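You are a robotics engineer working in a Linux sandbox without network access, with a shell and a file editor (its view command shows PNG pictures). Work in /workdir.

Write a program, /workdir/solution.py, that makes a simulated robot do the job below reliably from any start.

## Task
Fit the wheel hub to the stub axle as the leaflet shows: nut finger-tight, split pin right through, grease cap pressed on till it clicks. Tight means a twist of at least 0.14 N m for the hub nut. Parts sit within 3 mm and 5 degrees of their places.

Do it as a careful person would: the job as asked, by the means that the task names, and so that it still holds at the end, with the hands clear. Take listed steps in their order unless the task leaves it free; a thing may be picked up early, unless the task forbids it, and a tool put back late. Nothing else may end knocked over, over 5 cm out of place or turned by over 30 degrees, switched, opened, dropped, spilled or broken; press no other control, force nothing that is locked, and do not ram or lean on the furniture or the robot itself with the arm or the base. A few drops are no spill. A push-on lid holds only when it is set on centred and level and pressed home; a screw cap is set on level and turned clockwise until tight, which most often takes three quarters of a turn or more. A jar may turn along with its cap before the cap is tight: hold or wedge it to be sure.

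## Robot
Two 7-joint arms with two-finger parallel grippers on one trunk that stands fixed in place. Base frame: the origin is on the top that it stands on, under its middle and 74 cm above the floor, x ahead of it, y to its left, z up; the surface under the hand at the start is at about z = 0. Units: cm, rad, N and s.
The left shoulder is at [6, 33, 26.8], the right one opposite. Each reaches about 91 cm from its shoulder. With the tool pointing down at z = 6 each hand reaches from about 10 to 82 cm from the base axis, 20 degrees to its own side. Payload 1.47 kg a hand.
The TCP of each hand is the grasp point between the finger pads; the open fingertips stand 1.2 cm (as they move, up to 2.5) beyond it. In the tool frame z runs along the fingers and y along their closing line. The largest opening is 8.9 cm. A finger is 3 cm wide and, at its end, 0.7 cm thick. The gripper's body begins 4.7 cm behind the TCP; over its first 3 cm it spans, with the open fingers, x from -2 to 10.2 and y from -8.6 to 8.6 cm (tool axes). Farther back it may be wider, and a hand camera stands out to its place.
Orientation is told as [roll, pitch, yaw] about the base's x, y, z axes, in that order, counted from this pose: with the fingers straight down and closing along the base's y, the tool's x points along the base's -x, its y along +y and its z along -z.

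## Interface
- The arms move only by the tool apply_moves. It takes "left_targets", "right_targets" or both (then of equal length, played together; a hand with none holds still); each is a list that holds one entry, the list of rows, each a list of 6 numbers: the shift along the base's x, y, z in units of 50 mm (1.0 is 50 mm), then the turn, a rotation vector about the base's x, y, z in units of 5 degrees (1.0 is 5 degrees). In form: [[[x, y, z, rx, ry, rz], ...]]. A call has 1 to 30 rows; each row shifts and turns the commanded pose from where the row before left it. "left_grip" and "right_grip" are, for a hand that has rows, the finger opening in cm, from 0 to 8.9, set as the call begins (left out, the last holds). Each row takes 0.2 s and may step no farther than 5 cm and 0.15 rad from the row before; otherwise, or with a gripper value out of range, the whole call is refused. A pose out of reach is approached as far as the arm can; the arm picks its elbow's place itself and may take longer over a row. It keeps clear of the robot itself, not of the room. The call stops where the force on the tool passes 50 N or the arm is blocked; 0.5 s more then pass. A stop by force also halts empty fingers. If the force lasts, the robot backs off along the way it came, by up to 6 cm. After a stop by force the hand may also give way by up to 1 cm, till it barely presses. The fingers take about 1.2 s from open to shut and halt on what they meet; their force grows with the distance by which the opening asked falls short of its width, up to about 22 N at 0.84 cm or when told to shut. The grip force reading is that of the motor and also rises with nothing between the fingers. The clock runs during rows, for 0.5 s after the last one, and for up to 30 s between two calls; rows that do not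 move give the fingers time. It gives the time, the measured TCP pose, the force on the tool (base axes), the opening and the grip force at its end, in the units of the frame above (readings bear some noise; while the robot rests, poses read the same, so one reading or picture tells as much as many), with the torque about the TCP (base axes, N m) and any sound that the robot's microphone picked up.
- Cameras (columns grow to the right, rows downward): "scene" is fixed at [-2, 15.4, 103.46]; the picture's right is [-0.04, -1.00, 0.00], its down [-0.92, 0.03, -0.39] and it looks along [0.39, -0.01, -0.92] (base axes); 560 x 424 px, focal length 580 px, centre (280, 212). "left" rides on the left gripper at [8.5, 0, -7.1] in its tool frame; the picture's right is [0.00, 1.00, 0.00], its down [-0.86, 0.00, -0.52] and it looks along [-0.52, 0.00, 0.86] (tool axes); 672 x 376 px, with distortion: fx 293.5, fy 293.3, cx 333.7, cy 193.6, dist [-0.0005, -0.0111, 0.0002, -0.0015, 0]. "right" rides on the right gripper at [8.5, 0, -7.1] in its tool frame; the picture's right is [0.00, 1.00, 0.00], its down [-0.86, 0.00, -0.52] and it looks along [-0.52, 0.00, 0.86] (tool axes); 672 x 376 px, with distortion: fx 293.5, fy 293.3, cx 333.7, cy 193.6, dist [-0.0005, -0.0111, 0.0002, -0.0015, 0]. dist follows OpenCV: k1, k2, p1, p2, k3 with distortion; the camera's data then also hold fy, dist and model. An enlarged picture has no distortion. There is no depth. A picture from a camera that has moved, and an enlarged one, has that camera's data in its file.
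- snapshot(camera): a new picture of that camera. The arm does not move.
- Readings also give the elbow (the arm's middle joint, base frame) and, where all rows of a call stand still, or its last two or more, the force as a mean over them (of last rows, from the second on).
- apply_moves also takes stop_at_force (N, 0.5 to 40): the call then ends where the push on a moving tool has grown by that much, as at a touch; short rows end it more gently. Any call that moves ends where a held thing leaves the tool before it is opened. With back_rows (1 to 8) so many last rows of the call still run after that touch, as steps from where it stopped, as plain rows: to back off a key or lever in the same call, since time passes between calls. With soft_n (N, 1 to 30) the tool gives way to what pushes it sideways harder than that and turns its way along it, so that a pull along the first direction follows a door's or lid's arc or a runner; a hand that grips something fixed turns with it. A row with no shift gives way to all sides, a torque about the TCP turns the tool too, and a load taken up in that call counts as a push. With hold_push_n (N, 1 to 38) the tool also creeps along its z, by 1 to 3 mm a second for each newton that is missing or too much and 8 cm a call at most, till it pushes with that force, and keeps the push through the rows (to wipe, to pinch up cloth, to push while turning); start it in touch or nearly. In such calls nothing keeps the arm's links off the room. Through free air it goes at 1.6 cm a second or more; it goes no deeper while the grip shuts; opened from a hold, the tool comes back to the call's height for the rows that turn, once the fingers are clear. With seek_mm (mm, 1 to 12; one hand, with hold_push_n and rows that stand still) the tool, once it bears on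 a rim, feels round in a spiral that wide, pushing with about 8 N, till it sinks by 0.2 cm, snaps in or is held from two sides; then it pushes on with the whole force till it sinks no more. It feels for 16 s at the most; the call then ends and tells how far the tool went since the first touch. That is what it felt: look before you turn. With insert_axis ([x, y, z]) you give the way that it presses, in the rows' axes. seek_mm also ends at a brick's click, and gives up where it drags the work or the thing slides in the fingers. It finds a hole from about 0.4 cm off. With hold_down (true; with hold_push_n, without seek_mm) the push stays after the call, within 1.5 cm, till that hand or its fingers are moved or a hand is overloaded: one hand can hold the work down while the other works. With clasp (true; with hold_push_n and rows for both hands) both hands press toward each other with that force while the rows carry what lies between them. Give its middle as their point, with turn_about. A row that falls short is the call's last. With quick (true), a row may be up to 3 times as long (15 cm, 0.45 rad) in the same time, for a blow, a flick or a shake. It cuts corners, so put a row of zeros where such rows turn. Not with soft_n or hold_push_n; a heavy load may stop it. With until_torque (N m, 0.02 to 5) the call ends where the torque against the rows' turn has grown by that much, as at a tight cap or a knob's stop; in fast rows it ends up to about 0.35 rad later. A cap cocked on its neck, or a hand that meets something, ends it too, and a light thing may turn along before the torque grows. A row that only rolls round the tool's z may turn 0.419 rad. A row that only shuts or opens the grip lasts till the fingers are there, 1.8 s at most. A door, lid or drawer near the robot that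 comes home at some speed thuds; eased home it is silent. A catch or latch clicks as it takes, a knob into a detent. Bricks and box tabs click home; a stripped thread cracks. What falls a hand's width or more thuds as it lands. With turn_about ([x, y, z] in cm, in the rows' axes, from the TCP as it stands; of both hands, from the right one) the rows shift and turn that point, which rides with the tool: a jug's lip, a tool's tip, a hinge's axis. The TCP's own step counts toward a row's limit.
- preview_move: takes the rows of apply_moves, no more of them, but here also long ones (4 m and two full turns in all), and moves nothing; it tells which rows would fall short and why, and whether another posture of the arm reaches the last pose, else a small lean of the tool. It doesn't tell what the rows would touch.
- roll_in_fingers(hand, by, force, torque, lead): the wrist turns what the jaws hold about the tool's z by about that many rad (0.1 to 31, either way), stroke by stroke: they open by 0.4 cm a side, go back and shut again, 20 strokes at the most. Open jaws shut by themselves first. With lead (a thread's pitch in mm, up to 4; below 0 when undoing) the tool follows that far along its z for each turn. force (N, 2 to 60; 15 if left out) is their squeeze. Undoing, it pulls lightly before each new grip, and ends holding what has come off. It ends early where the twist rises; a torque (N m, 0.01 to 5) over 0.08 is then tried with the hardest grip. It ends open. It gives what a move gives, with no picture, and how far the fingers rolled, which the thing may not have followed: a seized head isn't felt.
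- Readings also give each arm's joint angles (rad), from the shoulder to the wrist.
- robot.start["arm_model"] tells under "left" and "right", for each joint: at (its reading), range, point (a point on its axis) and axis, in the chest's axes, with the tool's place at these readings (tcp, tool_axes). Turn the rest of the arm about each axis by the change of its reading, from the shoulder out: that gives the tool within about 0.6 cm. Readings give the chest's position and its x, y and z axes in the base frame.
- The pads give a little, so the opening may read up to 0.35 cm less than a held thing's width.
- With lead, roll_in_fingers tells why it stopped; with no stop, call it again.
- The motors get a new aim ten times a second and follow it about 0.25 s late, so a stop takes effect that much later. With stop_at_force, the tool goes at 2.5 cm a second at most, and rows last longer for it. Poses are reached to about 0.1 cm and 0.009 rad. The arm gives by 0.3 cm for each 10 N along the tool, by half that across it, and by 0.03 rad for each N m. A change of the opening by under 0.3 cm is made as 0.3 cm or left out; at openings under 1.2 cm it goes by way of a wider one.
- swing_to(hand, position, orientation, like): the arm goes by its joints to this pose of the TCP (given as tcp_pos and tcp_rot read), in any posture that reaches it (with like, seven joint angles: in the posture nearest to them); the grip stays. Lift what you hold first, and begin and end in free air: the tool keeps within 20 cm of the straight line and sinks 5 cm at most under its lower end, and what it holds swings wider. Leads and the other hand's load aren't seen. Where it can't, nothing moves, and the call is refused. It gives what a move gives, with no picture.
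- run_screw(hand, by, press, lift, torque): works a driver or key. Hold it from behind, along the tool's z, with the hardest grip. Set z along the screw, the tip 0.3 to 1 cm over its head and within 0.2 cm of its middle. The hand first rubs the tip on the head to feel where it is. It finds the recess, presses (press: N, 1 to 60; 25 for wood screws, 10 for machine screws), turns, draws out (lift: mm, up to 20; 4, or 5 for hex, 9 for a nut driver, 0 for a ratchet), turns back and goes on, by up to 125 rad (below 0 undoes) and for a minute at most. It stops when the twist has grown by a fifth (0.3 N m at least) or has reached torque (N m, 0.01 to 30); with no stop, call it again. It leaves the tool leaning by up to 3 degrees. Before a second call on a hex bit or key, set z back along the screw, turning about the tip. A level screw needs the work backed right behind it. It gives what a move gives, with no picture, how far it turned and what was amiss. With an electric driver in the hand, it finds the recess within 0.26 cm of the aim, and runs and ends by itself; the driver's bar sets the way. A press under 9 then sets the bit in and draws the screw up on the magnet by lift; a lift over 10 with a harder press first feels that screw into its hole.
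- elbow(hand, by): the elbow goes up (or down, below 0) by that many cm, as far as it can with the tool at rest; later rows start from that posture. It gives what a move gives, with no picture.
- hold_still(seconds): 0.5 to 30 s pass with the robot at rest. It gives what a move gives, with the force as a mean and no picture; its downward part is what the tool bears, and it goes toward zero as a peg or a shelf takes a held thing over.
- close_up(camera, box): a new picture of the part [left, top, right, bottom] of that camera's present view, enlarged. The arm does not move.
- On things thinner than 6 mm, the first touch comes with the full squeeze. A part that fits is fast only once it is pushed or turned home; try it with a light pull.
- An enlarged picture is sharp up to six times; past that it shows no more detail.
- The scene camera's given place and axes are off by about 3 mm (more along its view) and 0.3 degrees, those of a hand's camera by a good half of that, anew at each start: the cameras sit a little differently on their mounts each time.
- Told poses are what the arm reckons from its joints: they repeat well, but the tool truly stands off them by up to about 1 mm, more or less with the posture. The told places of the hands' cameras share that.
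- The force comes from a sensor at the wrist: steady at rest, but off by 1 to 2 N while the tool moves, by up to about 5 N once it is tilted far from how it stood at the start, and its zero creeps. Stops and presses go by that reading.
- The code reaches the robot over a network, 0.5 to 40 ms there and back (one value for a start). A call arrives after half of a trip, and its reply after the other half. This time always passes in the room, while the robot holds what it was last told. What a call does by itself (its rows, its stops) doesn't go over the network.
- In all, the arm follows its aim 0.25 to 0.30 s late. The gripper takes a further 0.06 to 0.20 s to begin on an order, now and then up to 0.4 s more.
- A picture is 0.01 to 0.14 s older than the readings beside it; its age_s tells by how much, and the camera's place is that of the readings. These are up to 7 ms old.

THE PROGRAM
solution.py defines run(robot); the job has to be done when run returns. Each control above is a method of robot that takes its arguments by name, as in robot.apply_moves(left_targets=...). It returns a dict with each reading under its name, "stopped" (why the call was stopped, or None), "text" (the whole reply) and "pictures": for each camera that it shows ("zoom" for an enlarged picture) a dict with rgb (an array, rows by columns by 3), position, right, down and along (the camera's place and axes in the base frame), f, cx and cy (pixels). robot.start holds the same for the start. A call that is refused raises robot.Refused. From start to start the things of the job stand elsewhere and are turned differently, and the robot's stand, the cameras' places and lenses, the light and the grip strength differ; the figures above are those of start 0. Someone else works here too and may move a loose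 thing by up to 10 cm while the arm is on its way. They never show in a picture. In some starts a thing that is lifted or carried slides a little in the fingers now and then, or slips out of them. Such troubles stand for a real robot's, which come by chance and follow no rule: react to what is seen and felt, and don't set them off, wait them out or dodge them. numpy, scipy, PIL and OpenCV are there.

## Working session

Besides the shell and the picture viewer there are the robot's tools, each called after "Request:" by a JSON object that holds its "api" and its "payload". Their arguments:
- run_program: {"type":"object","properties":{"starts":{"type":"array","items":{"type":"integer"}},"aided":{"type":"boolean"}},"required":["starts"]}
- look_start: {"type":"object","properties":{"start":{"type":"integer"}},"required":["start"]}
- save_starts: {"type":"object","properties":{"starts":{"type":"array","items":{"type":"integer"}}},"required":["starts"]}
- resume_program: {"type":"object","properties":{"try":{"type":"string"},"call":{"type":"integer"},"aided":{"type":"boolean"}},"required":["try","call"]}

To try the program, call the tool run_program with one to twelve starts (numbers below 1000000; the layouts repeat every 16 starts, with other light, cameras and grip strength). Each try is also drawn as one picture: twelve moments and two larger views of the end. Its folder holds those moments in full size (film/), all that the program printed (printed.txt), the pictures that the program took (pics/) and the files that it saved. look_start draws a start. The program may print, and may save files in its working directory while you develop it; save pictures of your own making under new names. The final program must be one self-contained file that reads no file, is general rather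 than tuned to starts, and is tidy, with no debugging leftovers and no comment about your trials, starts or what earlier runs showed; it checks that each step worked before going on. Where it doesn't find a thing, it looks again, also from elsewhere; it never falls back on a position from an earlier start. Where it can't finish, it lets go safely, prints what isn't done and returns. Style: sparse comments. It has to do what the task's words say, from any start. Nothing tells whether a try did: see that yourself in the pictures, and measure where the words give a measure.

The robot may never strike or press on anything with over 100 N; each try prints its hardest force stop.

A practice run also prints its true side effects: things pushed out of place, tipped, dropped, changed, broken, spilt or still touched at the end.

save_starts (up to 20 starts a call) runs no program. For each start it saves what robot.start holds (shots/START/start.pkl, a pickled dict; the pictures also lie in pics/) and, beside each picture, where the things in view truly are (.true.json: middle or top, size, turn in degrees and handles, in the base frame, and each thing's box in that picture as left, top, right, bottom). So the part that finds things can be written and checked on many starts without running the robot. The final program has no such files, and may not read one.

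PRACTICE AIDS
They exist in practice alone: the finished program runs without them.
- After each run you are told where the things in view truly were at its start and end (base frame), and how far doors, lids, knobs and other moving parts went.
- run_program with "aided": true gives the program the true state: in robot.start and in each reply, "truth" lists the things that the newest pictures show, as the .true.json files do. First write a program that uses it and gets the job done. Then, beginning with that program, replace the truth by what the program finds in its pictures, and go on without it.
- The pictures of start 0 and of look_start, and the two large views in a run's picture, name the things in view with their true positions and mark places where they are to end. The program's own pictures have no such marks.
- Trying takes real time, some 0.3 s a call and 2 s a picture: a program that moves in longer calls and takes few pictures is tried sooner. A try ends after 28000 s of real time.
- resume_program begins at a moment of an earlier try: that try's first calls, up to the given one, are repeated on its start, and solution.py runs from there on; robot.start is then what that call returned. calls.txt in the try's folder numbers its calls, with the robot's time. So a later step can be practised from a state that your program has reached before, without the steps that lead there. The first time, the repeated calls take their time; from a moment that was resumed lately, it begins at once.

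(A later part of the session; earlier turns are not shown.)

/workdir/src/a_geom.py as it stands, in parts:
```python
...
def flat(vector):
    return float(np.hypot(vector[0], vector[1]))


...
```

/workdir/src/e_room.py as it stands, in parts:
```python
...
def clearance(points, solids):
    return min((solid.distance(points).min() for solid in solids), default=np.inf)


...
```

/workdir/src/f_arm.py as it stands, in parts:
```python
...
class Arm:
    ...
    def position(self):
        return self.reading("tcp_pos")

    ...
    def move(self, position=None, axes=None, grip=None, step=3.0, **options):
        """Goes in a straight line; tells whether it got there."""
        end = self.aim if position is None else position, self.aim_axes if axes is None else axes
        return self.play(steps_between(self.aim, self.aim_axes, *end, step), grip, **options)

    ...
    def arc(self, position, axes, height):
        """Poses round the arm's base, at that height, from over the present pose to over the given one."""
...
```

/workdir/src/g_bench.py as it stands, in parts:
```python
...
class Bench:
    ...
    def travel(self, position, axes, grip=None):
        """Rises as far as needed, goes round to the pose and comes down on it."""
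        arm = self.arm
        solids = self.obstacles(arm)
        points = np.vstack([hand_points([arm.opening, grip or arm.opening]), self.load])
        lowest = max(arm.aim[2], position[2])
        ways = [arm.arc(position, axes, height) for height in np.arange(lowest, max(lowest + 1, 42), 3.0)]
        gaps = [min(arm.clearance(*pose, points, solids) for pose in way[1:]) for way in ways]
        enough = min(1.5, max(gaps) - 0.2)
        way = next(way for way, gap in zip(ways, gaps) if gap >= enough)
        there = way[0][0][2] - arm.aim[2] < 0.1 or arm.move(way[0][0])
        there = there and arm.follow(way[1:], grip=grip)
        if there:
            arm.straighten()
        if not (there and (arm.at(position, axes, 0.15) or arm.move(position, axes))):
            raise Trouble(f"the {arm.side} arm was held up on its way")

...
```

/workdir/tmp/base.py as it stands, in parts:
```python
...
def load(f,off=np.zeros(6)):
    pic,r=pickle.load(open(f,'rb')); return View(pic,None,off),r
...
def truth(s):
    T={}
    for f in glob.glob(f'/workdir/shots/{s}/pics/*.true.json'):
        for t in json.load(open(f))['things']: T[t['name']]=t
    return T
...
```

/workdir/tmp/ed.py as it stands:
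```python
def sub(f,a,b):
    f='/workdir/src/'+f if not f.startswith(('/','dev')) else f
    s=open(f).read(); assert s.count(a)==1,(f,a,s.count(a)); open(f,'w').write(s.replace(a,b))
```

```bash
cd /workdir && cat src/b_view.py src/c_parts.py
```

```text
# ---------------------------------------------------------------- pictures

BENCH_TINT = np.array([0.30, 0.22])


def camera_pose(picture):
    axes = np.array([picture["right"], picture["down"], picture["along"]], float).T
    return np.array(picture["position"], float), Rotation.from_matrix(axes).as_matrix()


def tints(rgb):
    """Green over red and green over blue, as logarithms: these hardly change with the light."""
    logs = np.log(cv2.GaussianBlur(rgb.astype(np.float32), (0, 0), 1.0) + 4)
    return logs[..., 1:2] - logs[..., ::2]


def bench_tint(rgb):
    """The tint of the bench's green top as this camera shows it."""
    seen, tint = tints(rgb).reshape(-1, 2), BENCH_TINT
    for within in (0.18, 0.12, 0.08):
        near = seen[np.linalg.norm(seen - tint, axis=1) < within]
        if len(near) > 2000:
            tint = np.median(near, 0)
    return tint


class View:
    """A picture with its camera; offset is the known error of the camera's mount."""

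    def __init__(self, picture, pose=None, offset=np.zeros(6), bench=BENCH_TINT):
        self.rgb = np.ascontiguousarray(picture["rgb"])
        self.sort_colours(bench)
        self.told_place, self.told_axes = pose or camera_pose(picture)
        self.focal = np.array([picture["f"], picture.get("fy", picture["f"])], float)
        self.middle = np.array([picture["cx"], picture["cy"]], float) - 0.5
        self.dist = picture.get("dist", np.zeros(5))
        self.size = np.array(self.rgb.shape[1::-1])
        self.smoothed = {}
        self.correct(offset)

    def sort_colours(self, bench):
        """Marks the bare bench and the blue parts rest."""
        self.tint = tints(self.rgb) - bench + BENCH_TINT
        green = np.linalg.norm(self.tint - BENCH_TINT, axis=-1) < 0.13
        self.light = self.rgb[..., 1] / (np.median(self.rgb[green, 1]) if green.sum() > 100 else 140)
        self.bare = green & (self.light > 0.45)
        self.blue = (self.tint[..., 0] > 0.25) & (self.tint[..., 1] < -0.22)

    def correct(self, offset):
        self.place = self.told_place + self.told_axes @ offset[:3]
        self.axes = self.told_axes @ turned(offset[3:])

    def project(self, points):
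        local = (np.asarray(points, float) - self.place) @ self.axes
        depth = np.maximum(local[..., 2], 1e-3)
        x, y = local[..., 0] / depth, local[..., 1] / depth
        if np.any(self.dist):
            k1, k2, p1, p2 = self.dist[:4]
            r2 = np.minimum(x * x + y * y, 3.0)
            gain = 1 + k1 * r2 + k2 * r2 * r2
            x, y = (x * gain + 2 * p1 * x * y + p2 * (r2 + 2 * x * x),
                    y * gain + 2 * p2 * x * y + p1 * (r2 + 2 * y * y))
        return np.stack([x, y], -1) * self.focal + self.middle

    def rays(self, pixels):
        xy = (np.asarray(pixels, float) - self.middle) / self.focal
        return np.concatenate([xy, np.ones_like(xy[..., :1])], -1) @ self.axes.T

    def onto(self, pixels, z):
        rays = self.rays(pixels)
        return self.place + rays * (z - self.place[2]) / rays[..., 2:]

    def holds(self, pixels, margin=1):
        return ((pixels >= margin) & (pixels <= self.size - 1 - margin)).all(-1)

    def scale(self, point):
        """Pixels to a cm at that point."""
        return self.focal[0] / ((np.asarray(point) - self.place) @ self.axes[:, 2])

    def prospect(self, point):
        """How well the point shows: large near the camera, 0 at the picture's border."""
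        pixel = self.project(point)
        return self.scale(point) * np.clip(min(pixel.min(), (self.size - pixel).min()) / 40, 0, 1)

    def sample(self, pixels, blur=0.8):
        """Colours at the pixels, on a scale that weighs dark and bright edges alike."""
        blur = round(blur, 1)
        if blur not in self.smoothed:
            self.smoothed[blur] = cv2.GaussianBlur(np.sqrt(self.rgb.astype(np.float32) + 8), (0, 0), blur)
        return read_off(self.smoothed[blur], pixels)

    def lookup(self, image, points):
        """The image's values where the points show; 0 outside the picture."""
        pixels = self.project(points)
        return read_off(image.astype(np.float32), pixels) * self.holds(pixels)


def read_off(image, pixels):
    grid = np.clip(pixels, -1e4, 1e4).reshape(-1, pixels.shape[-2], 2).astype(np.float32)
    values = [cv2.remap(image, grid[first:first + 30000], None, cv2.INTER_LINEAR, borderMode=cv2.BORDER_REPLICATE)
              for first in range(0, len(grid), 30000)]
    return np.concatenate(values).reshape(pixels.shape[:-1] + image.shape[2:])


@dataclass
class Outline:
    """Points on a thing's edges in its own frame, each with the edge's direction."""
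    points: np.ndarray
    tangents: np.ndarray

    def placed(self, view, origin, axes=np.eye(3)):
        """Where the points show in the picture, and the edges' normals there."""
        points = origin + self.points @ axes.T
        pixels = view.project(points)
        along = view.project(points + 0.01 * self.tangents @ axes.T) - pixels
        along /= np.linalg.norm(along, axis=-1, keepdims=True) + 1e-9
        return pixels, along[..., ::-1] * [1, -1]

    def pick(self, keep):
        return Outline(self.points[keep], self.tangents[keep])

    def __add__(self, other):
        return Outline(np.vstack([self.points, other.points]), np.vstack([self.tangents, other.tangents]))


def circles(rims, facing=0.0, count=None):
    """rims: (radius, height, side); side 1 or -1 keeps the arc towards or away from the facing."""
    points, tangents = [], []
    for radius, z, side in rims:
        angles = np.linspace(0, 2 * PI, count or int(np.clip(45 * radius, 16, 72)), endpoint=False)
        angles = angles[side * np.cos(angles) >= 0.25 * abs(side)] + facing
        points.append(np.c_[radius * np.cos(angles), radius * np.sin(angles), np.full(len(angles), z)])
        tangents.append(np.c_[-np.sin(angles), np.cos(angles), np.zeros(len(angles))])
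    return Outline(np.vstack(points), np.vstack(tangents))


def segments(ends, step=0.1):
    points, tangents = [], []
    for a, b in np.asarray(ends, float):
        length = np.linalg.norm(b - a)
        share = np.linspace(0, 1, max(2, int(length / step) + 1))[:, None]
        points.append(a + share * (b - a))
        tangents.append(np.tile((b - a) / length, (len(share), 1)))
    return Outline(np.vstack(points), np.vstack(tangents))


def contrast(view, pixels, normals, width):
    """How much like an edge each point looks, from 0 to 1; width is in pixels."""
    step = view.sample(pixels + normals * width, width * 0.6) - view.sample(pixels - normals * width, width * 0.6)
    strength = np.linalg.norm(step, axis=-1) * view.holds(pixels)
    return strength / (strength + 1.2)


def search(view, outline, origins, width, axes=np.eye(3)):
    """The mean contrast along the outline for each of the origins."""
    origins = np.asarray(origins, float)
    normals = outline.placed(view, origins.mean(0), axes)[1]
    pixels = view.project(origins[:, None] + outline.points @ axes.T)
    return contrast(view, pixels, normals, max(0.8, width * view.scale(origins.mean(0)))).mean(1)


def best_pose(views, outline, origins, yaws, width):
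    """The score, origin and yaw at which the outline lies best on edges."""
    scores = np.array([sum(search(view, outline, origins, width, turned(UP * yaw)) for view in views) for yaw in yaws])
    row, column = np.unravel_index(scores.argmax(), scores.shape)
    return scores.max() / len(views), origins[column], yaws[row]


def lattice(centre, span, step, first=(1, 0, 0), second=(0, 1, 0)):
    a, b = np.meshgrid(*(np.arange(-s, s + step / 2, step) for s in np.broadcast_to(span, 2)))
    return centre + np.outer(a, first) + np.outer(b, second)


def edges_near(view, pixels, normals, reach):
    """For each point the edge nearest to it along its normal, and that edge's weight."""
    offsets = np.arange(-np.ceil(2 * reach) - 1.5, np.ceil(2 * reach) + 1.75, 0.5)
    line = pixels[:, None] + normals[:, None] * offsets[:, None]
    beside = normals[:, None, ::-1] * [1.5, -1.5]
    colours = (view.sample(line - beside) + view.sample(line) + view.sample(line + beside)) / 3
    slope = np.linalg.norm(colours[:, 2:] - colours[:, :-2], axis=-1)
    left, middle, right = slope[:, :-2], slope[:, 1:-1], slope[:, 2:]
    offsets = offsets[2:-2]
    worth = ((middle >= left) & (middle > right)) * middle / (middle + 0.5) * np.exp(-0.5 * (offsets / reach) ** 2)
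    best = worth.argmax(1)
    left, middle, right = (v[np.arange(len(best)), best] for v in (left, middle, right))
    shift = offsets[best] + 0.25 * (left - right) / np.minimum(left - 2 * middle + right, -1e-6)
    weight = np.clip((middle - 0.07) / 0.3, 0, 1) * (worth.max(1) > 0) * view.holds(pixels, 3)
    return pixels + normals * np.where(weight > 0, shift, 0)[:, None], weight


def fit(view, outline, pose, spread, reaches=(0.12, 0.06, 0.03, 0.02)):
    """Fits pose(values) -> (origin, axes) to the picture's edges; spread is how far each value may stray from 0.

    Gives the values and the share of the outline that lies on an edge."""
    values = np.zeros(len(spread))
    for reach in reaches:
        scale = view.scale(pose(values)[0])
        reach = max(reach * scale, 1.0)
        pixels, normals = outline.placed(view, *pose(values))
        found, weight = edges_near(view, pixels, normals, reach)

        def misses(v):
            origin, axes = pose(v)
            return ((view.project(origin + outline.points @ axes.T) - found) * normals).sum(1) / (0.5 * reach)

        for _ in range(4):
            miss = misses(values)
            slopes = np.array([(misses(values + d) - miss) / 1e-4 for d in np.eye(len(values)) * 1e-4]).T
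            trust = 0.15 * weight / (1 + miss ** 2)
            normal = slopes.T @ (slopes * trust[:, None]) + np.diag(1 / np.square(spread))
            values = values - np.linalg.solve(normal, slopes.T @ (trust * miss) + values / np.square(spread))
    return values, float(np.mean(weight * (np.abs(misses(values)) < 2)))




def sharpness(view, outline, origin, axes):
    """The share of the outline that lies on edges which run along it."""
    pixels, normals = outline.placed(view, origin, axes)
    close = max(0.04 * view.scale(origin + axes @ outline.points.mean(0)), 1.2)
    found, weight = edges_near(view, pixels, normals, close)
    across = contrast(view, found, normals, 1.2)
    along = contrast(view, found, normals[:, ::-1] * [1, -1], 1.2)
    return float(np.mean(weight * (np.linalg.norm(found - pixels, axis=1) < close) * (across > 2 * along)))


# ---------------------------------------------------------------- the parts

@dataclass(eq=False)
class Kind:
    """A part. Radii and heights are taken from the middle of its foot."""
    name: str
    profile: list                   # outer corners (radius, height)
    rims: list                      # round edges, as circles() takes them
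    face: list                      # circles (radius, height) on its upper side
    colour: tuple                   # bounds of that side's two tints and of its brightness
    width: float                    # where the fingers take it
    tips: tuple                     # between which heights the fingertips may lie
    seat: float                     # height of its foot on the axle
    marks: Outline = None           # edges that show how it is turned
    period: float = 0.0             # turn after which it looks the same
    squeeze: float = 0.0            # opening that is asked for to hold it
    flanks: Outline = None          # straight edges that show from their own side only

    @property
    def radius(self):
        return max(radius for radius, _ in self.profile)

    @property
    def height(self):
        return max(z for _, z in self.profile)

    def outline(self, view, foot, axes=np.eye(3)):
        facing = bearing((view.place - foot) @ axes)
        outline = circles(self.rims, facing)
        if self.flanks:
            outline += self.flanks.pick(np.cross(UP, self.flanks.tangents) @ heading(facing) > 0.3)
        return outline + self.marks if self.marks else outline


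def bevelled(inner, outer, z):
    """The edges of a flat ring-shaped face with bevels on both sides."""
    return [(inner, z, 0), (outer, z, 0), (inner - 0.05, z - 0.05, -1), (outer + 0.045, z - 0.045, 1)]


def polygon(corners):
    return list(zip(corners, np.roll(corners, 1, 0)))


def repeated(outline, count):
    turns = [turned(UP * 2 * PI * k / count) for k in range(count)]
    return Outline(np.vstack([outline.points @ t.T for t in turns]), np.vstack([outline.tangents @ t.T for t in turns]))


STUD_CIRCLE, STUD_TOP = 4.85, 5.3
STUD = circles([(0.5, STUD_TOP, 0)], count=16)
STUDS = repeated(Outline(STUD.points + STUD_CIRCLE * heading(PI / 4), STUD.tangents), 4)
FLATS = repeated(segments([[(-0.58, 1.13, 1.0), (0.58, 1.13, 1.0)]]), 6)
FLANKS = repeated(segments([[(-0.62, 1.2, z), (0.62, 1.2, z)] for z in (0.93, 0.07)]), 6)
POSTS = repeated(segments(polygon([(x, y, 1.7) for x, y in ((-0.19, 0.9), (0.19, 0.9), (0.19, 1.09), (-0.19, 1.09))])), 6)
LEGS = segments([[(0.55, side, 0.15), (3.45, side, 0.15)] for side in (-0.15, 0.15)], 0.08)
STEEL, BLACK = ((-0.15, -0.15, 0.5), (0.12, 0.4, 9)), ((-0.15, -0.2, 0), (0.18, 0.25, 0.85))
BRASS, BROWN = ((-0.3, -0.1, 0.5), (0.1, 1.3, 9)), ((-0.6, 0, 0.2), (-0.15, 0.4, 1.0))
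ORANGE = (-1, 0.4, 0.4), (-0.2, 1.5, 9)

SEAL = Kind("grease seal", [(2.8, 0), (2.8, 0.7)], bevelled(2.2, 2.75, 0.7) + [(2.8, 0.03, 1), (2.14, 0.03, -1)],
            [(2.47, 0.7)], BROWN, width=5.6, tips=(0, 0.3), seat=4.2, squeeze=4.2)
LARGE = Kind("large bearing", [(2.45, 0), (2.06, 1.5)], bevelled(1.42, 2.02, 1.5) + [(1.67, 1.5, 0)],
             [(1.85, 1.5)], BRASS, width=4.8, tips=(0, 0.3), seat=5.0)
SPACER = Kind("bearing spacer", [(1.71, 0), (1.71, 2.3)], bevelled(1.43, 1.67, 2.3) + [(1.71, 0.03, 1)],
              [(1.55, 2.3)], BLACK, width=3.4, tips=(0.5, 1.5), seat=6.5)
HUB = Kind("wheel hub", [(2.9, 0), (5.7, 2.55), (5.7, 3.15), (2.58, 5.4)],
           [(2.06, 5.4, 0), (2.49, 5.4, 0), (2.58, 5.3, 1), (5.68, 3.15, 0)],
           [(2.28, 5.4), (5.4, 3.15)], STEEL, width=5.16, tips=(3.35, 4.0), seat=5.05, marks=STUDS, period=PI / 2)
SMALL = Kind("small bearing", [(1.6, 0), (2.0, 1.4)], bevelled(1.02, 1.94, 1.4) + [(1.56, 1.4, 0)],
             [(1.75, 1.4)], BRASS, width=4.0, tips=(0.45, 1.0), seat=8.8)
WASHER = Kind("thrust washer", [(1.8, 0), (1.8, 0.5)], bevelled(0.9, 1.75, 0.5),
              [(1.1, 0.5), (1.55, 0.5)], STEEL, width=3.6, tips=(0.07, 0.27), seat=10.2)
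NUT = Kind("hub nut", [(1.39, 0), (1.39, 1.0)], [(0.825, 1.0, 0)],
           [(0.98, 1.0)], STEEL, width=2.4, tips=(0.1, 0.65), seat=11.6, marks=FLATS, period=PI / 3, flanks=FLANKS)
LOCK = Kind("nut lock", [(1.66, 0), (1.66, 0.87), (1.1, 1.7)], [(0.88, 0.87, 0), (1.59, 0.87, 0), (1.65, 0.03, 1)],
            [(1.38, 0.87)], BRASS, width=3.3, tips=(0.1, 0.55), seat=11.0, marks=POSTS, period=PI / 3)
PIN = Kind("split pin", [(0.52, 0), (0.52, 0.3)], [(0.5, 0.15, 0), (0.25, 0.15, 0)],
           [(0.38, 0.2)], STEEL, width=1.0, tips=(0, 0.06), seat=12.05, marks=LEGS, period=2 * PI)
RING = Kind("centring ring", [(2.95, 0), (2.95, 1.0)], bevelled(2.68, 2.9, 1.0) + [(2.95, 0.03, 1)],
            [(2.79, 1.0)], ORANGE, width=5.9, tips=(0.1, 0.55), seat=8.15)
CAP = Kind("grease cap", [(2.8, 0), (2.8, 0.85), (2.4, 3.56), (2.08, 3.9)],
           [(2.08, 3.9, 0), (2.4, 3.56, 1), (2.78, 0.85, 1)],
           [(0.7, 3.9), (1.7, 3.9)], STEEL, width=4.85, tips=(1.5, 2.5), seat=9.8)
ORDER = [SEAL, LARGE, SPACER, HUB, SMALL, WASHER, NUT, LOCK, PIN, RING, CAP]
RIB_TOP, EYE_TO_MIDDLE = 1.3, 1.55


@dataclass
class Thing:
    kind: Kind
    foot: np.ndarray
    yaw: float = 0.0
    quality: float = 0.0

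    @property
    def middle(self):
        return self.foot + EYE_TO_MIDDLE * heading(self.yaw) * (self.kind is PIN)

    @property
    def radius(self):
        return self.kind.radius + EYE_TO_MIDDLE * (self.kind is PIN)


def stands_out(view, kind, feet):
    """For each of the feet, how well the part would cover what is not ground and leave the ground round it."""
    ground = view.bare | view.blue
    profile, sides = np.array(kind.profile), circles([(1, 0, 0)], count=16).points
    away = feet.mean(0) - view.place
    outermost = (profile[:, :1] - profile[:, 1:] * (sides @ away) / away[2]).argmax(0)
    around = sides * (profile[outermost, :1] + 0.3) + profile[outermost, 1:] * UP
    face = circles([(radius, z, 0) for radius, z in kind.face], count=16).points
    return view.lookup(~ground, feet[:, None] + face).mean(1) ** 2 * (0.3 + view.lookup(ground, feet[:, None] + around).mean(1))


def place_rims(view, rims, guess, span):
    """The foot of an upright round thing near the guess."""
    facing = bearing(view.place - guess)
    coarse = circles(rims, facing, 36)
    for reach, step in ((span, 0.12), (0.15, 0.04)):
        origins = lattice(guess, reach, step)
        guess = origins[search(view, coarse, origins, step * 0.6).argmax()]
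    return guess


def settle(view, kind, guess, rise=0.03):
    """Fits the part to the picture, upright and near the guess; rise is how unsure its height is."""
    foot, yaw = place_rims(view, kind.rims, guess, 0.24), 0.0
    if kind.marks:
        yaws = np.arange(0, kind.period, 0.08 / np.linalg.norm(kind.marks.points[:, :2], axis=1).max())
        yaw = best_pose([view], kind.marks, foot[None], yaws, 0.06)[2]
    outline = kind.outline(view, foot, turned(UP * yaw))
    values, _ = fit(view, outline, lambda v: (foot + v[:3], turned(UP * (yaw + v[3]))),
                    [1, 1, rise, 0.2 if kind.marks else 1e-4], (0.08, 0.05, 0.03, 0.02))
    foot, yaw = foot + values[:3], yaw + values[3]
    return Thing(kind, foot, yaw, sharpness(view, outline, foot, turned(UP * yaw)))


def locate(view, kind, feet, rise=0.03):
    """The part where it fits best, with its foot at one of these places."""
    cover = stands_out(view, kind, feet)
    likely = np.argsort(-cover)[:400]
    feet, cover = feet[likely], cover[likely]
    scores = cover * search(view, circles(kind.rims, bearing(view.place - feet[0]), 36), feet, 0.1)
    things = []
    for _ in range(6 if kind is PIN else 2):
        things.append(settle(view, kind, feet[scores.argmax()], rise))
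        scores[np.linalg.norm(feet - feet[scores.argmax()], axis=1) < 0.4] = 0
    for thing in things:
        thing.quality *= min(1.0, stands_out(view, kind, thing.foot[None])[0]) * (1.0 if coloured(view, thing) else 0.5)
    return max(things, key=lambda thing: thing.quality)


def coloured(view, thing):
    face = thing.foot + circles([(radius, z, 0) for radius, z in thing.kind.face], count=16).points
    colour = [np.median(view.lookup(image, face)) for image in (view.tint[..., 0], view.tint[..., 1], view.light)]
    return np.all(np.clip(colour, *thing.kind.colour) == colour)


def on_rest(view, thing):
    return view.lookup(view.blue, thing.middle + circles([(thing.radius + 0.2, 0, 0)], count=24).points).mean() > 0.25


def recognise(view, kind, place, span, rise=0.03):
    """The part as it lies on the bench or on the parts rest, within span of the place."""
    thing = locate(view, kind, lattice(at_height(place, 0), span, 0.2), rise)
    if view.blue.mean() > 0.005:
        thing.quality *= not on_rest(view, thing)
        raised = locate(view, kind, lattice(at_height(place, RIB_TOP), span, 0.2), rise)
        if raised.quality > thing.quality and on_rest(view, raised):
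            return raised
    return thing
```

```bash
cd /workdir && cat src/d_find.py dev/log.py dev/x_large.py dev/lg mk.sh tmp/ed.py tmp/base.py; ls dev runs | head -80
```

```text
# ---------------------------------------------------------------- the axle and the leaflet

def rectangle(half_x, half_y, z, corner=0.0):
    x, y = half_x - corner, half_y - corner
    return [[(s * half_x, -y, z), (s * half_x, y, z)] for s in (1, -1)] + \
           [[(-x, s * half_y, z), (x, s * half_y, z)] for s in (1, -1)]


AXLE_TOP, HOLE_HEIGHT = 13.0, 12.37
AXLE_RIMS = [(0.7, AXLE_TOP, 0), (2.03, 5.0, 1)]
DARK_PLATE, BASE_PLATE = rectangle(4.5, 4.9, 4.18, 1.6), rectangle(5.93, 5.93, 0.7, 0.2)
LEAFLET_HALF_WIDTH, LEAFLET_HALF_DEPTH, LEAFLET_HEIGHT = 21.0, 9.65, 26.5


def plate_candidates(views):
    """Places where something dark grey, of the size of the axle's plate, stands on the bench."""
    grid = lattice(np.array([45.0, 0, 0]), (45, 85), 1.0)
    plate, around = circles([(3, 4.2, 0), (4.2, 4.2, 0)], count=12), circles([(10, 0, 0), (13, 0, 0)], count=12)
    score = 0
    for view in views:
        grey = (np.linalg.norm(view.tint - [0, -0.08], axis=-1) < 0.16) & (view.light > 0.25) & (view.light < 1.1)
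        score = score + (view.lookup(grey, grid[:, None] + plate.points).mean(1)
                         * np.minimum(view.lookup(view.bare, grid[:, None] + around.points).mean(1), 0.4))
    for _ in range(4):
        best = grid[score.argmax()]
        if score.max() > 0.08:
            yield best
        score[np.linalg.norm(grid - best, axis=1) < 7] = 0


def fit_axle(view, guess):
    """The axle's foot, the direction of its cross hole, and how well plate and shaft fit."""
    coarse = segments(DARK_PLATE + BASE_PLATE, 0.8)
    _, foot, yaw = best_pose([view], coarse, lattice(guess, 2.5, 0.25), np.arange(0, PI, 0.06), 0.2)
    fits = []
    for start in (yaw, yaw + PI / 2):
        facing = bearing(view.place - foot) - start
        outline = segments(DARK_PLATE, 0.15) + segments(BASE_PLATE, 0.4) + circles(AXLE_RIMS, facing)
        values, _ = fit(view, outline, lambda v: (foot + [v[0], v[1], 0], turned(UP * (start + v[2]))), [1, 1, 0.2],
                        (0.3, 0.15, 0.07, 0.04))
        found, turn = foot + [values[0], values[1], 0], start + values[2]
        fits.append((search(view, outline, [found], 0.07, turned(UP * turn))[0], found, turn))
    quality, foot, yaw = max(fits, key=lambda entry: entry[0])
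    return foot, yaw, quality


def axle_in(view, axle):
    """The axle's foot as this picture has it, which takes out the small error of the arm's present posture."""
    top = circles(AXLE_RIMS[:1])
    shift, _ = fit(view, top, lambda v: (axle + [v[0], v[1], 0], np.eye(3)), [0.1, 0.1], (0.07, 0.04, 0.02))
    found = axle + [shift[0], shift[1], 0]
    return found if sharpness(view, top, found, np.eye(3)) > 0.4 else axle


def on_leaflet(across, up):
    """Points on the leaflet's face in its own frame, whose x points out of its front."""
    across, up = np.broadcast_arrays(across, up)
    return np.stack([LEAFLET_HALF_DEPTH * (1 - up), LEAFLET_HALF_WIDTH * across, LEAFLET_HEIGHT * up], -1).reshape(-1, 3)


def fit_leaflet(views, axle):
    """The leaflet's middle, the way that it faces, and how well it fits."""
    corners = on_leaflet(np.array([-1, 1, 1, -1]), np.array([0, 0, 1, 1]))
    border = segments(polygon(corners), 2.0)
    inside = on_leaflet(np.linspace(-0.92, 0.92, 7)[:, None], np.array([0.06, 0.3, 0.6, 0.93]))
    before = on_leaflet(np.linspace(-0.9, 0.9, 9), 0) + [1.5, 0, 0]
    paper = [np.linalg.norm(view.tint - [-0.03, 0.08], axis=-1) < 0.15 for view in views]
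    best = (0, None, None)
    for facing in np.arange(0, 2 * PI, 0.07):
        axes = turned(UP * facing)
        middles = lattice(axle - 34 * axes[:, 0], (22, 30), 1.5, axes[:, 0], axes[:, 1])
        scores = sum(view.lookup(mask, middles[:, None] + inside @ axes.T).mean(1)
                     * view.lookup(view.bare, middles[:, None] + before @ axes.T).mean(1)
                     for view, mask in zip(views, paper))
        best = max(best, (scores.max(), middles[scores.argmax()], facing), key=lambda entry: entry[0])
    cover, middle, facing = best
    if middle is None:
        return None, None, 0
    for span, step in ((4, 0.6), (0.6, 0.2)):
        edges, middle, facing = best_pose(views, border, lattice(middle, span, step),
                                          facing + np.arange(-5, 6) * step / 25, step)
    return middle, facing, edges * cover / len(views)


def adjust(views, axle, hole, covered_by):
    """From views of the axle: the error of the camera's mount, the axle's foot, and a correction to its turn.

    covered_by holds the rims of the uppermost part on the axle, if there is one."""
    rims = AXLE_RIMS[:1] + covered_by if covered_by else AXLE_RIMS
    feet = [place_rims(view, rims, axle, 0.6 if covered_by else 1.3) for view in views]
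    values = np.r_[np.zeros(6), np.median(feet, 0)[:2], axle[2], 0]
    start, spread = values.copy(), np.array([0.2] * 3 + [0.004] * 3 + [2, 2, 0.002, 0.05])
    for reach in (0.06, 0.03):
        seen = []
        for view, foot in zip(views, feet):
            outline = (circles(AXLE_RIMS[:1]) if covered_by else
                       circles(AXLE_RIMS, bearing(view.place - foot) - hole) + segments(DARK_PLATE, 0.5))
            pixels, normals = outline.placed(view, foot, turned(UP * (hole + values[9])))
            found, weight = edges_near(view, pixels, normals, reach * view.scale(foot + 9 * UP))
            seen.append((view, outline.points, found, normals * weight[:, None] * 10 / view.scale(foot + 9 * UP)))

        def misses(v):
            out = [(v - start) / spread]
            for view, points, found, normals in seen:
                view.correct(v[:6])
                out.append(((view.project(v[6:9] + points @ turned(UP * (hole + v[9])).T) - found) * normals).sum(1))
            return np.concatenate(out)

        values = least_squares(misses, values, loss="soft_l1", f_scale=0.5, x_scale=spread).x
        misses(values)
        feet = [values[6:9]] * len(views)
    return values[:6], values[6:9], values[9]


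import pickle,functools,traceback
np.set_printoptions(precision=2,suppress=True,linewidth=200)
LOG=open('log.txt','w'); JOB=[None]; VIEWS=[]; TRUE={}
def L(*a): print(f"{JOB[0].arm.readings.get('time_s',0):6.1f}" if JOB[0] else '',*a,file=LOG,flush=True)
def short(x):
    if isinstance(x,Kind): return x.name
    if isinstance(x,Thing): return f'<{x.kind.name} {x.foot} {np.degrees(x.yaw):.1f} q{x.quality:.2f}>'
    if isinstance(x,Grasp): return f'<{x.arm.side} turn {np.degrees(x.turn):.0f} lean {x.lean} shift {x.shift}>'
    if isinstance(x,Hold): return f'<hold {x.offset} pitch {np.degrees(np.arctan2(x.axes[0,2],-x.axes[2,2])):.1f} yaw {np.degrees(np.arctan2(x.axes[1,0],-x.axes[0,0])):.1f}>'
    if isinstance(x,(tuple,list)): return ' '.join(short(y) for y in x)
    if isinstance(x,float): return f'{x:.2f}'
    return str(x)
def state(a=None):
    a=a or JOB[0].arm; return f"p{a.position} F{a.reading('ft_force')} Mz{a.reading('moment')[2]} o{a.opening} g{a.reading('finger_force')}"
def true(kind):
    key={'grease seal':'seal','large bearing':'large','small bearing':'small','bearing spacer':'spacer'}.get(kind.name,kind.name)
    return ' '.join(f"TRUE {t['centre']} z{t['foot_top_z']} yaw {t['yaw']} tilt {t['tilt']}" for n,t in TRUE.items() if key in n)
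def spy(owner,name,extra=None):
    f=getattr(owner,name) if owner else globals()[name]
    @functools.wraps(f)
    def g(*a,**k):
        try: r=f(*a,**k)
        except Trouble as e:
            if not getattr(e,'told',0): L('TROUBLE in',name,':',e,state()); print('TROUBLE',JOB[0].arm.readings.get('time_s'),e); e.told=1
            raise
        if extra is not False: L(name,'->',short(r),extra(*a) if extra else '')
        return r
    setattr(owner,name,g) if owner else globals().__setitem__(name,g)
_init=Job.__init__
class Tap:
    def __init__(s,r): s.r=r; s.start=r.start; s.Refused=r.Refused; s.n=0
    def __getattr__(s,n):
        def call(**k):
            s.n+=1
            try: r=getattr(s.r,n)(**k)
            except s.Refused as e: L('   refused',n,str(e)[:200]); raise
            t=r.get('truth') or []
            for x in (t['things'] if isinstance(t,dict) else t): TRUE[x['name']]=x
            odd=[l[:150] for l in r['text'].split('\n') if any(w in l for w in('heard','out of reach','stopped','left the','slip'))]
            side='left' if 'left_targets' in k or k.get('hand')=='left' else 'right'
            if odd: L(f'   #{s.n}',n,r.get(side+'_tcp_pos'),'F',r.get(side+'_ft_force'),[o.replace('the force on the tool changed by as much as was asked','touch').split('; the comm')[0] for o in odd])
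            return r
        return call
def init(s,robot): _init(s,Tap(robot)); JOB[0]=s
Job.__init__=init
_cu=Arm.close_up
def cu(s,*a):
    v=_cu(s,*a); VIEWS.append((s.robot.n,s.bench,s.position,s.axes,s.opening,{k:x for k,x in v.__dict__.items() if k not in('tint','bare','smoothed','rgb','blue','light')})); pickle.dump(VIEWS,open('views.pkl','wb')); return v
Arm.close_up=cu
Q=[]
_rf=refine
def refine(*a,**k):
    r=_rf(*a,**k); Q.append((r[0],r[1],np.degrees(np.arccos(min(1,r[2][2,2]))))); return r
def qs():
    if not Q: return ''
    f=lambda q:f'{q[0]:.2f}{q[1]}t{q[2]:.0f}'
    s='A'+f(Q[0])+(' B'+f(max(Q[1:],key=lambda q:q[0])) if Q[1:] else ''); Q.clear(); return s
N=lambda: f'#{JOB[0].arm.robot.n}'
spy(Bench,'calibrate',lambda s:f'{s.arm.side} {s.arm.axle} {np.degrees(s.hole):.1f} {s.arm.mount_error*[1,1,1,100,100,100]}')
spy(Bench,'look_round',lambda s:f'{N()} missing {[k.name for k in s.to_fit if k not in s.loose]}')
spy(Bench,'note',lambda s,t:N()+short(t))
for n in('travel','find','touch'): spy(Bench,n,False)
spy(Job,'plan_grasp'); spy(Job,'approach',lambda s,k,t:N()+' '+true(k)); spy(Job,'pick',lambda *a:state())
spy(None,'measure_hold',lambda a,v,h:f'{N()} {qs()} o{a.opening} g{a.reading("finger_force")} was {h.offset} '+true(h.kind))
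spy(None,'axle_in',lambda v,a:f'from {a}')
spy(Job,'lower',lambda s,h,y:f'foot {h.foot(s.arm)-s.arm.axle} '+state())
spy(Job,'on_axle',lambda s,k,z:f'{N()} {qs()} '+true(k)); spy(Job,'nip_up',lambda *a:state()); spy(Job,'put_back',lambda s:N())
for n in('slide_on','tighten','fit_nut','fit_cap','bring','check_hold'): spy(Job,n,False)
spy(Job,'fit_pin',lambda s,t:N()+true(PIN))
spy(Job,'fit',lambda s,k:f'======== {k.name} {N()}')


def run(robot):
    job = Job(robot); job.find_fixtures(); arm=job.arm
    job.find([LARGE,HUB,SMALL,SPACER])
    for kind,h in ((SMALL,1.0),(SPACER,1.3),(HUB,4.3)):
        thing, grasp = job.approach(kind, []); arm=job.arm
        position, axes = grasp.pose(thing); position[2]+=h-kind.tips[0]
        arm.move(position,axes,step=0.5,stop_at_force=4); arm.grip(kind.width-0.15); arm.play([np.zeros(6)]*2)
        out=f'{kind.name} o {arm.opening} g {arm.reading("finger_force")}:'
        for _ in range(6):
            arm.play([[0,0,-0.15,0,0,0]]+[np.zeros(6)]*2); out+=f' {arm.reading("ft_force")[2]}/{arm.position[2]}'
        print(out); arm.aim=arm.position; arm.move(arm.aim+0.1*UP); arm.grip(kind.width+1.2); arm.shift(7*UP)
    for lean, cross in ((-0.8,1.0),(-0.8,0.0),(-0.95,0.7)):
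        thing, grasp = job.approach(LARGE, [])
        arm = job.arm
        yaw=arm.outward_yaw(thing.foot)+0.5
        axes=tool_axes(yaw,lean); tip=tip_reach(4.8)
        low=min((np.array([s,0,tip]) for s in (1.5,-1.5)),key=lambda p:(axes@p)[2])
        back=-axes[:,2]*[1,1,0]; back/=np.linalg.norm(back)
        position=thing.foot-axes@low-back*cross*np.tan(-lean)
        job.travel(position+7*UP,axes,6.0)
        arm.move(position+1*UP, axes, step=1.0,stop_at_force=4)
        arm.move(position-1.0*UP, step=0.12, stop_at_force=2.5)
        z0=arm.position[2]
        arm.shift((0.21*np.cos(lean)+0.02)*UP); arm.grip(0); arm.play([np.zeros(6)]*2)
        out=f'lean {lean} cross {cross} planned {position[2]:.2f} touch {z0} z {arm.position[2]} Fz {arm.reading("ft_force")[2]} o {arm.opening} g {arm.reading("finger_force")}:'
        p=arm.aim.copy(); v=arm.close_up(thing.foot+UP,3)
        for _ in range(4):
            arm.play([[0,0,0.15,0,0,0]]+[np.zeros(6)]*3); out+=f' {arm.opening}/{arm.reading("ft_force")[2]}'
        v=arm.close_up(thing.foot+UP,3); out+=true(LARGE)
        print(out)
        arm.move(p+0.2*UP,step=0.2,stop_at_force=3); arm.grip(6.0); arm.shift(7*UP)
#!/bin/bash
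# lg run t0 t1
awk -v a=$2 -v b=$3 '$1+0>=a && $1+0<=b' /workdir/runs/$1*/log.txt | sed -e 's/  */ /g; s/\[ /[/g; s/ \]/]/g; s/apply_moves //; s/ -> None//; s/hand out of reach, approached as far as the arm can/OOR/; s/stopped in row/st/; s/ (\(left\|right\) hand)//; s/, /,/g' | cut -c1-${4:-250}
#!/bin/bash
cd /workdir; cat src/*.py "$@" > solution.py; python3 -c "import ast;ast.parse(open('solution.py').read())"
def sub(f,a,b):
    f='/workdir/src/'+f if not f.startswith(('/','dev')) else f
    s=open(f).read(); assert s.count(a)==1,(f,a,s.count(a)); open(f,'w').write(s.replace(a,b))
import sys,pickle,glob,json,time
for f in ['a_geom','b_view','c_parts','d_find']: exec(open('/workdir/src/'+f+'.py').read())
np.set_printoptions(precision=3,suppress=True,linewidth=160)
def pose(r,h='right'): return np.array(r[h+'_tcp_pos']),Rotation.from_euler('xyz',r[h+'_tcp_rot']).as_matrix()@TOOL_DOWN
def load(f,off=np.zeros(6)):
    pic,r=pickle.load(open(f,'rb')); return View(pic,None,off),r
def view_of(d,bench=None):
    v=View.__new__(View); v.__dict__.update(d); v.smoothed={}
    v.bench=bench_tint(v.rgb) if bench is None else bench
    v.sort_colours(v.bench)
    return v
def views_of(f): return [view_of(d) for d in pickle.load(open(f,'rb'))]
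def truth(s):
    T={}
    for f in glob.glob(f'/workdir/shots/{s}/pics/*.true.json'):
        for t in json.load(open(f))['things']: T[t['name']]=t
    return T
def park(s): return views_of(f'/workdir/runs/02{0 if s<12 else 1}_start{s}/park.pkl')
def draw(im,v,o,origin,axes=np.eye(3),col=(255,0,0)):
    for p in v.project(origin+o.points@axes.T):
        if abs(p).max()<2000: cv2.circle(im,(int(round(p[0])),int(round(p[1]))),0,col,-1)
    return im
def save(name,ims,n=2,sc=1):
    ims=[cv2.resize(i if i.ndim==3 else np.dstack([i]*3),None,fx=sc,fy=sc,interpolation=cv2.INTER_AREA if sc<1 else cv2.INTER_CUBIC) for i in ims]
    w=max(i.shape[1] for i in ims); h=max(i.shape[0] for i in ims)
    W=np.zeros((h*((len(ims)+n-1)//n),w*n,3),np.uint8)
    for k,i in enumerate(ims): W[k//n*h:k//n*h+i.shape[0],k%n*w:k%n*w+i.shape[1]]=i
    cv2.imwrite('/workdir/tmp/'+name+'.png',W[...,::-1])
ALL=pickle.load(open('/workdir/tmp/truth.pkl','rb'))
def surveys():
    for f in sorted(glob.glob('/workdir/runs/02[34]_*/survey.pkl')):
        S=pickle.load(open(f,'rb')); s=int(f.split('start')[1].split('/')[0])
        S['views']=[(n,view_of(d,S['bench'])) for n,d in S['views']]; yield s,S
NAMES={SEAL:'brown grease seal',LARGE:'large taper bearing',SPACER:'black bearing spacer',HUB:'wheel hub',SMALL:'small taper bearing',WASHER:'thrust washer',NUT:'hub nut',LOCK:'slotted nut lock',PIN:'split pin',RING:'orange centring ring',CAP:'grease cap'}
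KIND={v:k for k,v in NAMES.items()}; SHORT={k:n for k,n in zip(ORDER,'seal large spacer hub small washer nut lock pin ring cap'.split())}

from PIL import Image
for f in ['e_room']: exec(open('/workdir/src/'+f+'.py').read())
def run_views(run):
    """views of a logged run: list of (call no, view, tcp, axes, opening)"""
    d=glob.glob(f'/workdir/runs/{run}*')[0]
    V=pickle.load(open(d+'/views.pkl','rb')); fs=sorted(glob.glob(d+'/pics/*_zoom.png'))
    out={}
    for (n,bench,p,ax,o,dd),f in zip(V,fs):
        out[n]=(f,bench,p,ax,o,dd)
    return out
def get(V,n):
    f,bench,p,ax,o,dd=V[n]; dd=dict(dd); dd['rgb']=np.array(Image.open(f).convert('RGB')); return view_of(dd,bench)
dev:
e1.py
e10.py
e11.py
e12.py
e13.py
e2.py
e3.py
e4.py
e5.py
e6.py
e7.py
e8.py
e9.py
lg
lib0.py
log.py
m2.py
mont.py
p1.py
p2.py
r1.py
r2.py
s6.py
steps.py
truth.py
x1.py
x_large.py

runs:
002_start14
003_start0
007_start13
008_start6
009_start6
010_start6
011_start6
012_start6
013_start6
014_start6
015_start6
016_start6
017_start6
018_start6
019_start6
020_start0
020_start1
020_start10
020_start11
020_start2
020_start3
020_start4
020_start5
020_start6
020_start7
020_start8
020_start9
021_start12
021_start13
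021_start14
021_start15
022_start5
023_start16
023_start19
024_start17
024_start18
024_start20
024_start21
024_start22
024_start23
024_start25
024_start26
024_start28
024_start29
024_start30
024_start31
025_start23
026_start38
027_start38
028_start38
```

```bash
cd /workdir && python3 - <<'E'
exec(open('tmp/ed.py').read())
sub('g_bench.py','''        """Rises as far as needed, goes round to the pose and comes down on it."""''','''        """Goes to a height where the way is clear, round to the pose, and down on it."""''')
sub('g_bench.py','''        lowest = max(arm.aim[2], position[2])
        ways = [arm.arc(position, axes, height) for height in np.arange(lowest, max(lowest + 1, 42), 3.0)]
        gaps = [min(arm.clearance(*pose, points, solids) for pose in way[1:]) for way in ways]
        enough = min(1.5, max(gaps) - 0.2)
        way = next(way for way, gap in zip(ways, gaps) if gap >= enough)
        there = way[0][0][2] - arm.aim[2] < 0.1 or arm.move(way[0][0])
''','''        level = max(arm.aim[2], position[2])
        heights = np.r_[np.arange(level, max(level + 1, 42), 3.0), np.arange(level - 3, 14, -3.0)]
        ways = [arm.arc(position, axes, height) for height in heights]
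        gaps = [min(arm.clearance(*pose, points, solids) for pose in way[int(height >= level):])
                for way, height in zip(ways, heights)]
        enough = min(1.5, max(gaps) - 0.2)
        way = next(way for way, gap in zip(ways, gaps) if gap >= enough)
        there = abs(way[0][0][2] - arm.aim[2]) < 0.1 or arm.move(way[0][0])
''')
E
./mk.sh dev/log.py dev/x_large.py; ls runs | tail -20
```

```text
026_start38
027_start38
028_start38
029_start32
029_start33
029_start34
029_start35
029_start36
029_start37
029_start38
029_start39
029_start40
029_start41
029_start42
029_start43
030_start36
030_start38
031_start36
031_start38
032_start36
```

Request:
{"api": "run_program", "payload": {"starts": [36,37], "aided": true}}

```text
start 36: the program ran to its end; ended at 249 s after 167 calls; force stops 0; side effects: none; picture: runs/033_start36/film.png
truly, at the start (base frame, cm): brown grease seal middle [21.5, -21.1, 0.4], turned -90.0 degrees; large taper bearing middle [18.7, -1.3, 0.8], turned -144.0 degrees; black bearing spacer middle [17.5, -10.9, 1.1], turned -33.0 degrees; wheel hub middle [33.2, -4.7, 2.7], turned 96.0 degrees; small taper bearing middle [14.2, 13.0, 0.7], turned 156.0 degrees; thrust washer middle [58.4, -31.8, 1.5], turned -52.0 degrees; slotted nut lock middle [42.3, -43.3, 0.9], turned 137.0 degrees; split pin middle [62.2, -36.7, 1.5], turned -52.0 degrees; orange centring ring middle [74.3, -28.6, 0.5], turned 37.0 degrees; hub nut middle [42.0, -36.3, 0.5], turned -85.0 degrees; grease cap middle [33.7, -28.4, 1.9], turned -53.0 degrees; leaflet middle [58.0, 4.6, 13.3], turned -50.0 degrees; ribbed parts rest middle [60.4, -34.4, 0.7], turned -52.0 degrees
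truly, at the end (base frame, cm): brown grease seal middle [21.5, -21.1, 0.4], turned -90.0 degrees; large taper bearing middle [18.6, -1.6, 0.8], turned -143.0 degrees; black bearing spacer middle [17.6, -10.9, 1.1], turned -33.0 degrees; wheel hub middle [34.2, -1.0, 2.7], turned 105.0 degrees; small taper bearing middle [14.2, 13.0, 0.7], turned 155.0 degrees; thrust washer middle [58.4, -31.8, 1.5], turned -52.0 degrees; slotted nut lock middle [42.3, -43.3, 0.9], turned 137.0 degrees; orange centring ring middle [74.3, -28.6, 0.5], turned 37.0 degrees; hub nut middle [42.0, -36.3, 0.5], turned -85.0 degrees; grease cap middle [33.7, -28.4, 1.9], turned -53.0 degrees; leaflet middle [58.0, 4.6, 13.3], turned -50.0 degrees
small bearing o 4.08 g 17.9: 2.6/3.49 5.8/3.44 7.3/3.32 7.6/3.24 7.5/3.11 7.4/2.95
bearing spacer o 3.4 g 15.1: 3.0/3.35 9.4/3.34 10.8/3.25 8.4/3.07 11.6/3.05 8.2/2.7
wheel hub o 5.2 g 16.7: 5.2/6.25 7.6/6.25 7.2/6.05 8.6/6.01 8.7/5.88 8.6/5.73
lean -0.8 cross 1.0 planned 2.70 touch 2.56 z 2.8 Fz 3.6 o 4.44 g 27.2: 4.32/2.8 4.24/1.1 4.16/0.7 4.16/-1.2TRUE [18.7, -1.5, 0.9] z[0.1, 1.6] yaw -143.0 tilt 0
lean -0.8 cross 0.0 planned 2.69 touch 2.55 z 2.81 Fz 3.0 o 4.76 g 26.8: 4.68/1.4 4.6/1.7 4.56/-1.1 4.56/-1.1TRUE [18.6, -1.3, 1.0] z[0.3, 1.8] yaw -143.0 tilt 0
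lean -0.95 cross 0.7 planned 2.56 touch 2.44 z 2.63 Fz 1.5 o 4.56 g 26.6: 4.44/2.2 4.36/1.1 4.24/1.1 4.16/0.5TRUE [18.6, -1.6, 0.8] z[0.0, 1.5] yaw -143.0 tilt 0

start 37: the program crashed; ended at 134 s after 98 calls; force stops 0; side effects: none; picture: runs/033_start37/film.png
truly, at the start (base frame, cm): brown grease seal middle [26.1, 48.0, 0.4], turned 19.0 degrees; large taper bearing middle [44.4, 38.7, 0.8], turned 136.0 degrees; black bearing spacer middle [26.3, 36.0, 1.1], turned -104.0 degrees; wheel hub middle [49.8, 24.4, 2.7], turned 132.0 degrees; small taper bearing middle [60.0, 33.7, 0.7], turned 122.0 degrees; thrust washer middle [13.9, 8.5, 1.5], turned -114.0 degrees; split pin middle [11.4, 2.9, 1.5], turned -114.0 degrees; orange centring ring middle [40.1, 8.9, 0.5], turned 174.0 degrees; hub nut middle [37.2, 27.0, 0.5], turned -26.0 degrees; grease cap middle [24.3, 13.6, 1.9], turned -123.0 degrees; leaflet middle [54.7, -0.2, 13.3], turned -132.0 degrees; ribbed parts rest middle [12.6, 5.5, 0.7], turned -114.0 degrees
truly, at the end (base frame, cm): brown grease seal middle [26.1, 48.0, 0.4], turned 19.0 degrees; large taper bearing middle [44.4, 38.7, 0.8], turned 136.0 degrees; black bearing spacer middle [26.4, 36.0, 1.1], turned -103.0 degrees; wheel hub middle [49.8, 24.4, 2.7], turned 132.0 degrees; small taper bearing middle [60.0, 33.7, 0.7], turned 122.0 degrees; thrust washer middle [13.9, 8.5, 1.5], turned -114.0 degrees; slotted nut lock middle [12.4, 16.3, 0.9], turned 165.0 degrees; split pin middle [11.4, 2.9, 1.5], turned -114.0 degrees; orange centring ring middle [40.1, 8.9, 0.5], turned 174.0 degrees; hub nut middle [37.2, 27.0, 0.5], turned -26.0 degrees; grease cap middle [24.3, 13.6, 1.9], turned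 -123.0 degrees; leaflet middle [54.7, -0.2, 13.3], turned -132.0 degrees
small bearing o 4.08 g 18.0: 2.9/3.36 5.8/3.36 7.5/3.33 7.9/3.25 7.8/3.08 8.3/2.9
bearing spacer o 3.39 g 19.0: 3.6/3.29 9.1/3.26 10.4/3.17 9.6/3.0 12.3/3.0 9.5/2.7
wheel hub o 5.2 g 19.9: 4.5/6.54 6.9/6.54 9.4/6.53 9.5/6.35 9.8/6.21 9.5/6.07
TROUBLE 134.4 the left arm was held up on its way
Traceback (most recent call last):
  File "solution.py", line 1592, in run
    job.travel(position+7*UP,axes,6.0)
    ~~~~~~~~~~^^^^^^^^^^^^^^^^^^^^^^^^
  File "solution.py", line 1522, in g
    try: r=f(*a,**k)
           ~^^^^^^^^
  File "solution.py", line 909, in travel
    raise Trouble(f"the {arm.side} arm was held up on its way")
<run_path>.Trouble: the left arm was held up on its way
```

```bash
cd /workdir && dev/lg 033_start37 120 140; tail -5 runs/033_start37/calls.txt | cut -c1-400; python3 - <<'E'
exec(open('tmp/base.py').read())
for s in range(16):
    T=truth(s); c=np.array(T['large taper bearing']['centre']) if 'large taper bearing' in T else None
    if c is None: print(s,None); continue
    print(s,c[:2],'r left %.0f right %.0f'%(flat(c-[6,33,0]),flat(c-[6,-33,0])), sorted((round(flat(np.array(t['centre'])-c),1),n) for n,t in T.items() if n!='large taper bearing')[:3])
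E
python3 - <<'E'
import pickle
s=pickle.load(open('/workdir/shots/0/start.pkl','rb'))
for j in s['arm_model']['right']['joints'] if 'joints' in s['arm_model']['right'] else [s['arm_model']['right']]: print(j)
E
```

```text
 128.6 plan_grasp -> <left turn 235 lean 0 shift 0> 
 133.4 approach -> <large bearing [44.45 38.66 0.01] -0.0 q0.87> <left turn 235 lean 0 shift 0> #97 TRUE [44.4,38.7,0.8] z[0.0,1.5] yaw 136.0 tilt 0
 134.4 TROUBLE in travel : the left arm was held up on its way p[44.45 38.71 9.19] F[0. -0.1 0.1] Mz0.0 o5.95 g0.0
94 128.6 s apply_moves
95 132.4 s apply_moves
96 133.4 s apply_moves
97 133.4 s close_up
98 134.4 s apply_moves
0 [57.2 23.3] r left 52 right 76 [(13.4, 'wheel hub'), (20.0, 'black bearing spacer'), (21.4, 'small taper bearing')]
1 [25.4  5.6] r left 34 right 43 [(14.5, 'wheel hub'), (25.3, 'grease cap'), (28.5, 'brown grease seal')]
2 [ 17.5 -20.6] r left 55 right 17 [(8.2, 'black bearing spacer'), (9.4, 'hub nut'), (27.6, 'wheel hub')]
3 [37.4 47.8] r left 35 right 87 [(8.0, 'black bearing spacer'), (16.6, 'wheel hub'), (22.1, 'small taper bearing')]
4 [18.7 -1.3] r left 37 right 34 [(9.7, 'black bearing spacer'), (14.9, 'wheel hub'), (15.0, 'small taper bearing')]
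5 [44.4 38.7] r left 39 right 81 [(13.8, 'hub nut'), (15.4, 'wheel hub'), (16.4, 'small taper bearing')]
6 [ 44.1 -20.9] r left 66 right 40 [(8.8, 'grease cap'), (8.8, 'hub nut'), (14.9, 'orange centring ring')]
7 None
8 [ 25.2 -19.8] r left 56 right 23 [(9.7, 'black bearing spacer'), (15.7, 'hub nut'), (18.5, 'thrust washer')]
9 [ 22.2 -32.1] r left 67 right 16 [(8.5, 'hub nut'), (15.6, 'grease cap'), (16.0, 'wheel hub')]
10 [ 19.2 -23.9] r left 58 right 16 [(11.3, 'black bearing spacer'), (11.3, 'slotted nut lock'), (15.9, 'hub nut')]
11 [31.3 14.5] r left 31 right 54 [(15.4, 'small taper bearing'), (18.6, 'wheel hub'), (30.1, 'slotted nut lock')]
12 [42.5  7.7] r left 44 right 55 [(18.8, 'wheel hub'), (31.2, 'brown grease seal'), (34.5, 'black bearing spacer')]
13 [ 23.7 -24.7] r left 60 right 20 [(7.5, 'slotted nut lock'), (11.6, 'hub nut'), (13.9, 'brown grease seal')]
14 [67.8 35.9] r left 62 right 93 [(17.1, 'wheel hub'), (22.7, 'black bearing spacer'), (35.1, 'leaflet')]
15 [31.5 -1.8] r left 43 right 40 [(12.5, 'wheel hub'), (19.5, 'grease cap'), (19.7, 'brown grease seal')]
{'at': [0.78679, 0.10053, 0.08151, 1.5317, -0.0082, 1.51006, -2.27329], 'range': [[-3.05433, 3.05433], [-2.02458, 2.05949], [-3.05433, 3.05433], [-0.05236, 3.15905], [-3.05433, 3.05433], [-1.65806, 3.10669], [-3.05433, 3.05433]], 'point': [[6.0, -33.0, 0.0], [6.0, -33.0, 0.0], [8.08, -30.92, 29.16], [11.45, -26.93, 28.63], [33.89, -0.51, 34.28], [33.89, -0.51, 34.28], [38.8, 5.28, 24.57]], 'axis': [[0.0, 0.0, 1.0], [-0.7081, 0.7061, 0.0], [0.0709, 0.0711, 0.995], [-0.763, 0.6464, 0.0082], [0.6448, 0.7619, -0.061], [-0.7633, 0.646, -0.0001], [-0.0001, -0.0003, -1.0]], 'slides': [False, False, False, False, False, False, False], 'tcp': [38.79, 5.28, 9.59], 'tool_axes': [[-1.0, -0.0002, 0.0001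], [-0.0002, 1.0, -0.0003], [-0.0001, -0.0003, -1.0]]}
```

```bash
cd /workdir && cat > solution.py <<'E'
def run(robot):
    print(robot.start['text'][:900])
    r=robot.apply_moves(left_targets=[[[0,0,0.08,0,0,0]]]); print(r['text'][:900])
    r=robot.apply_moves(left_targets=[[[0,0,0.08,0,0,0]]]); print(r['text'][:900])
E
```

```text
(no output)
```

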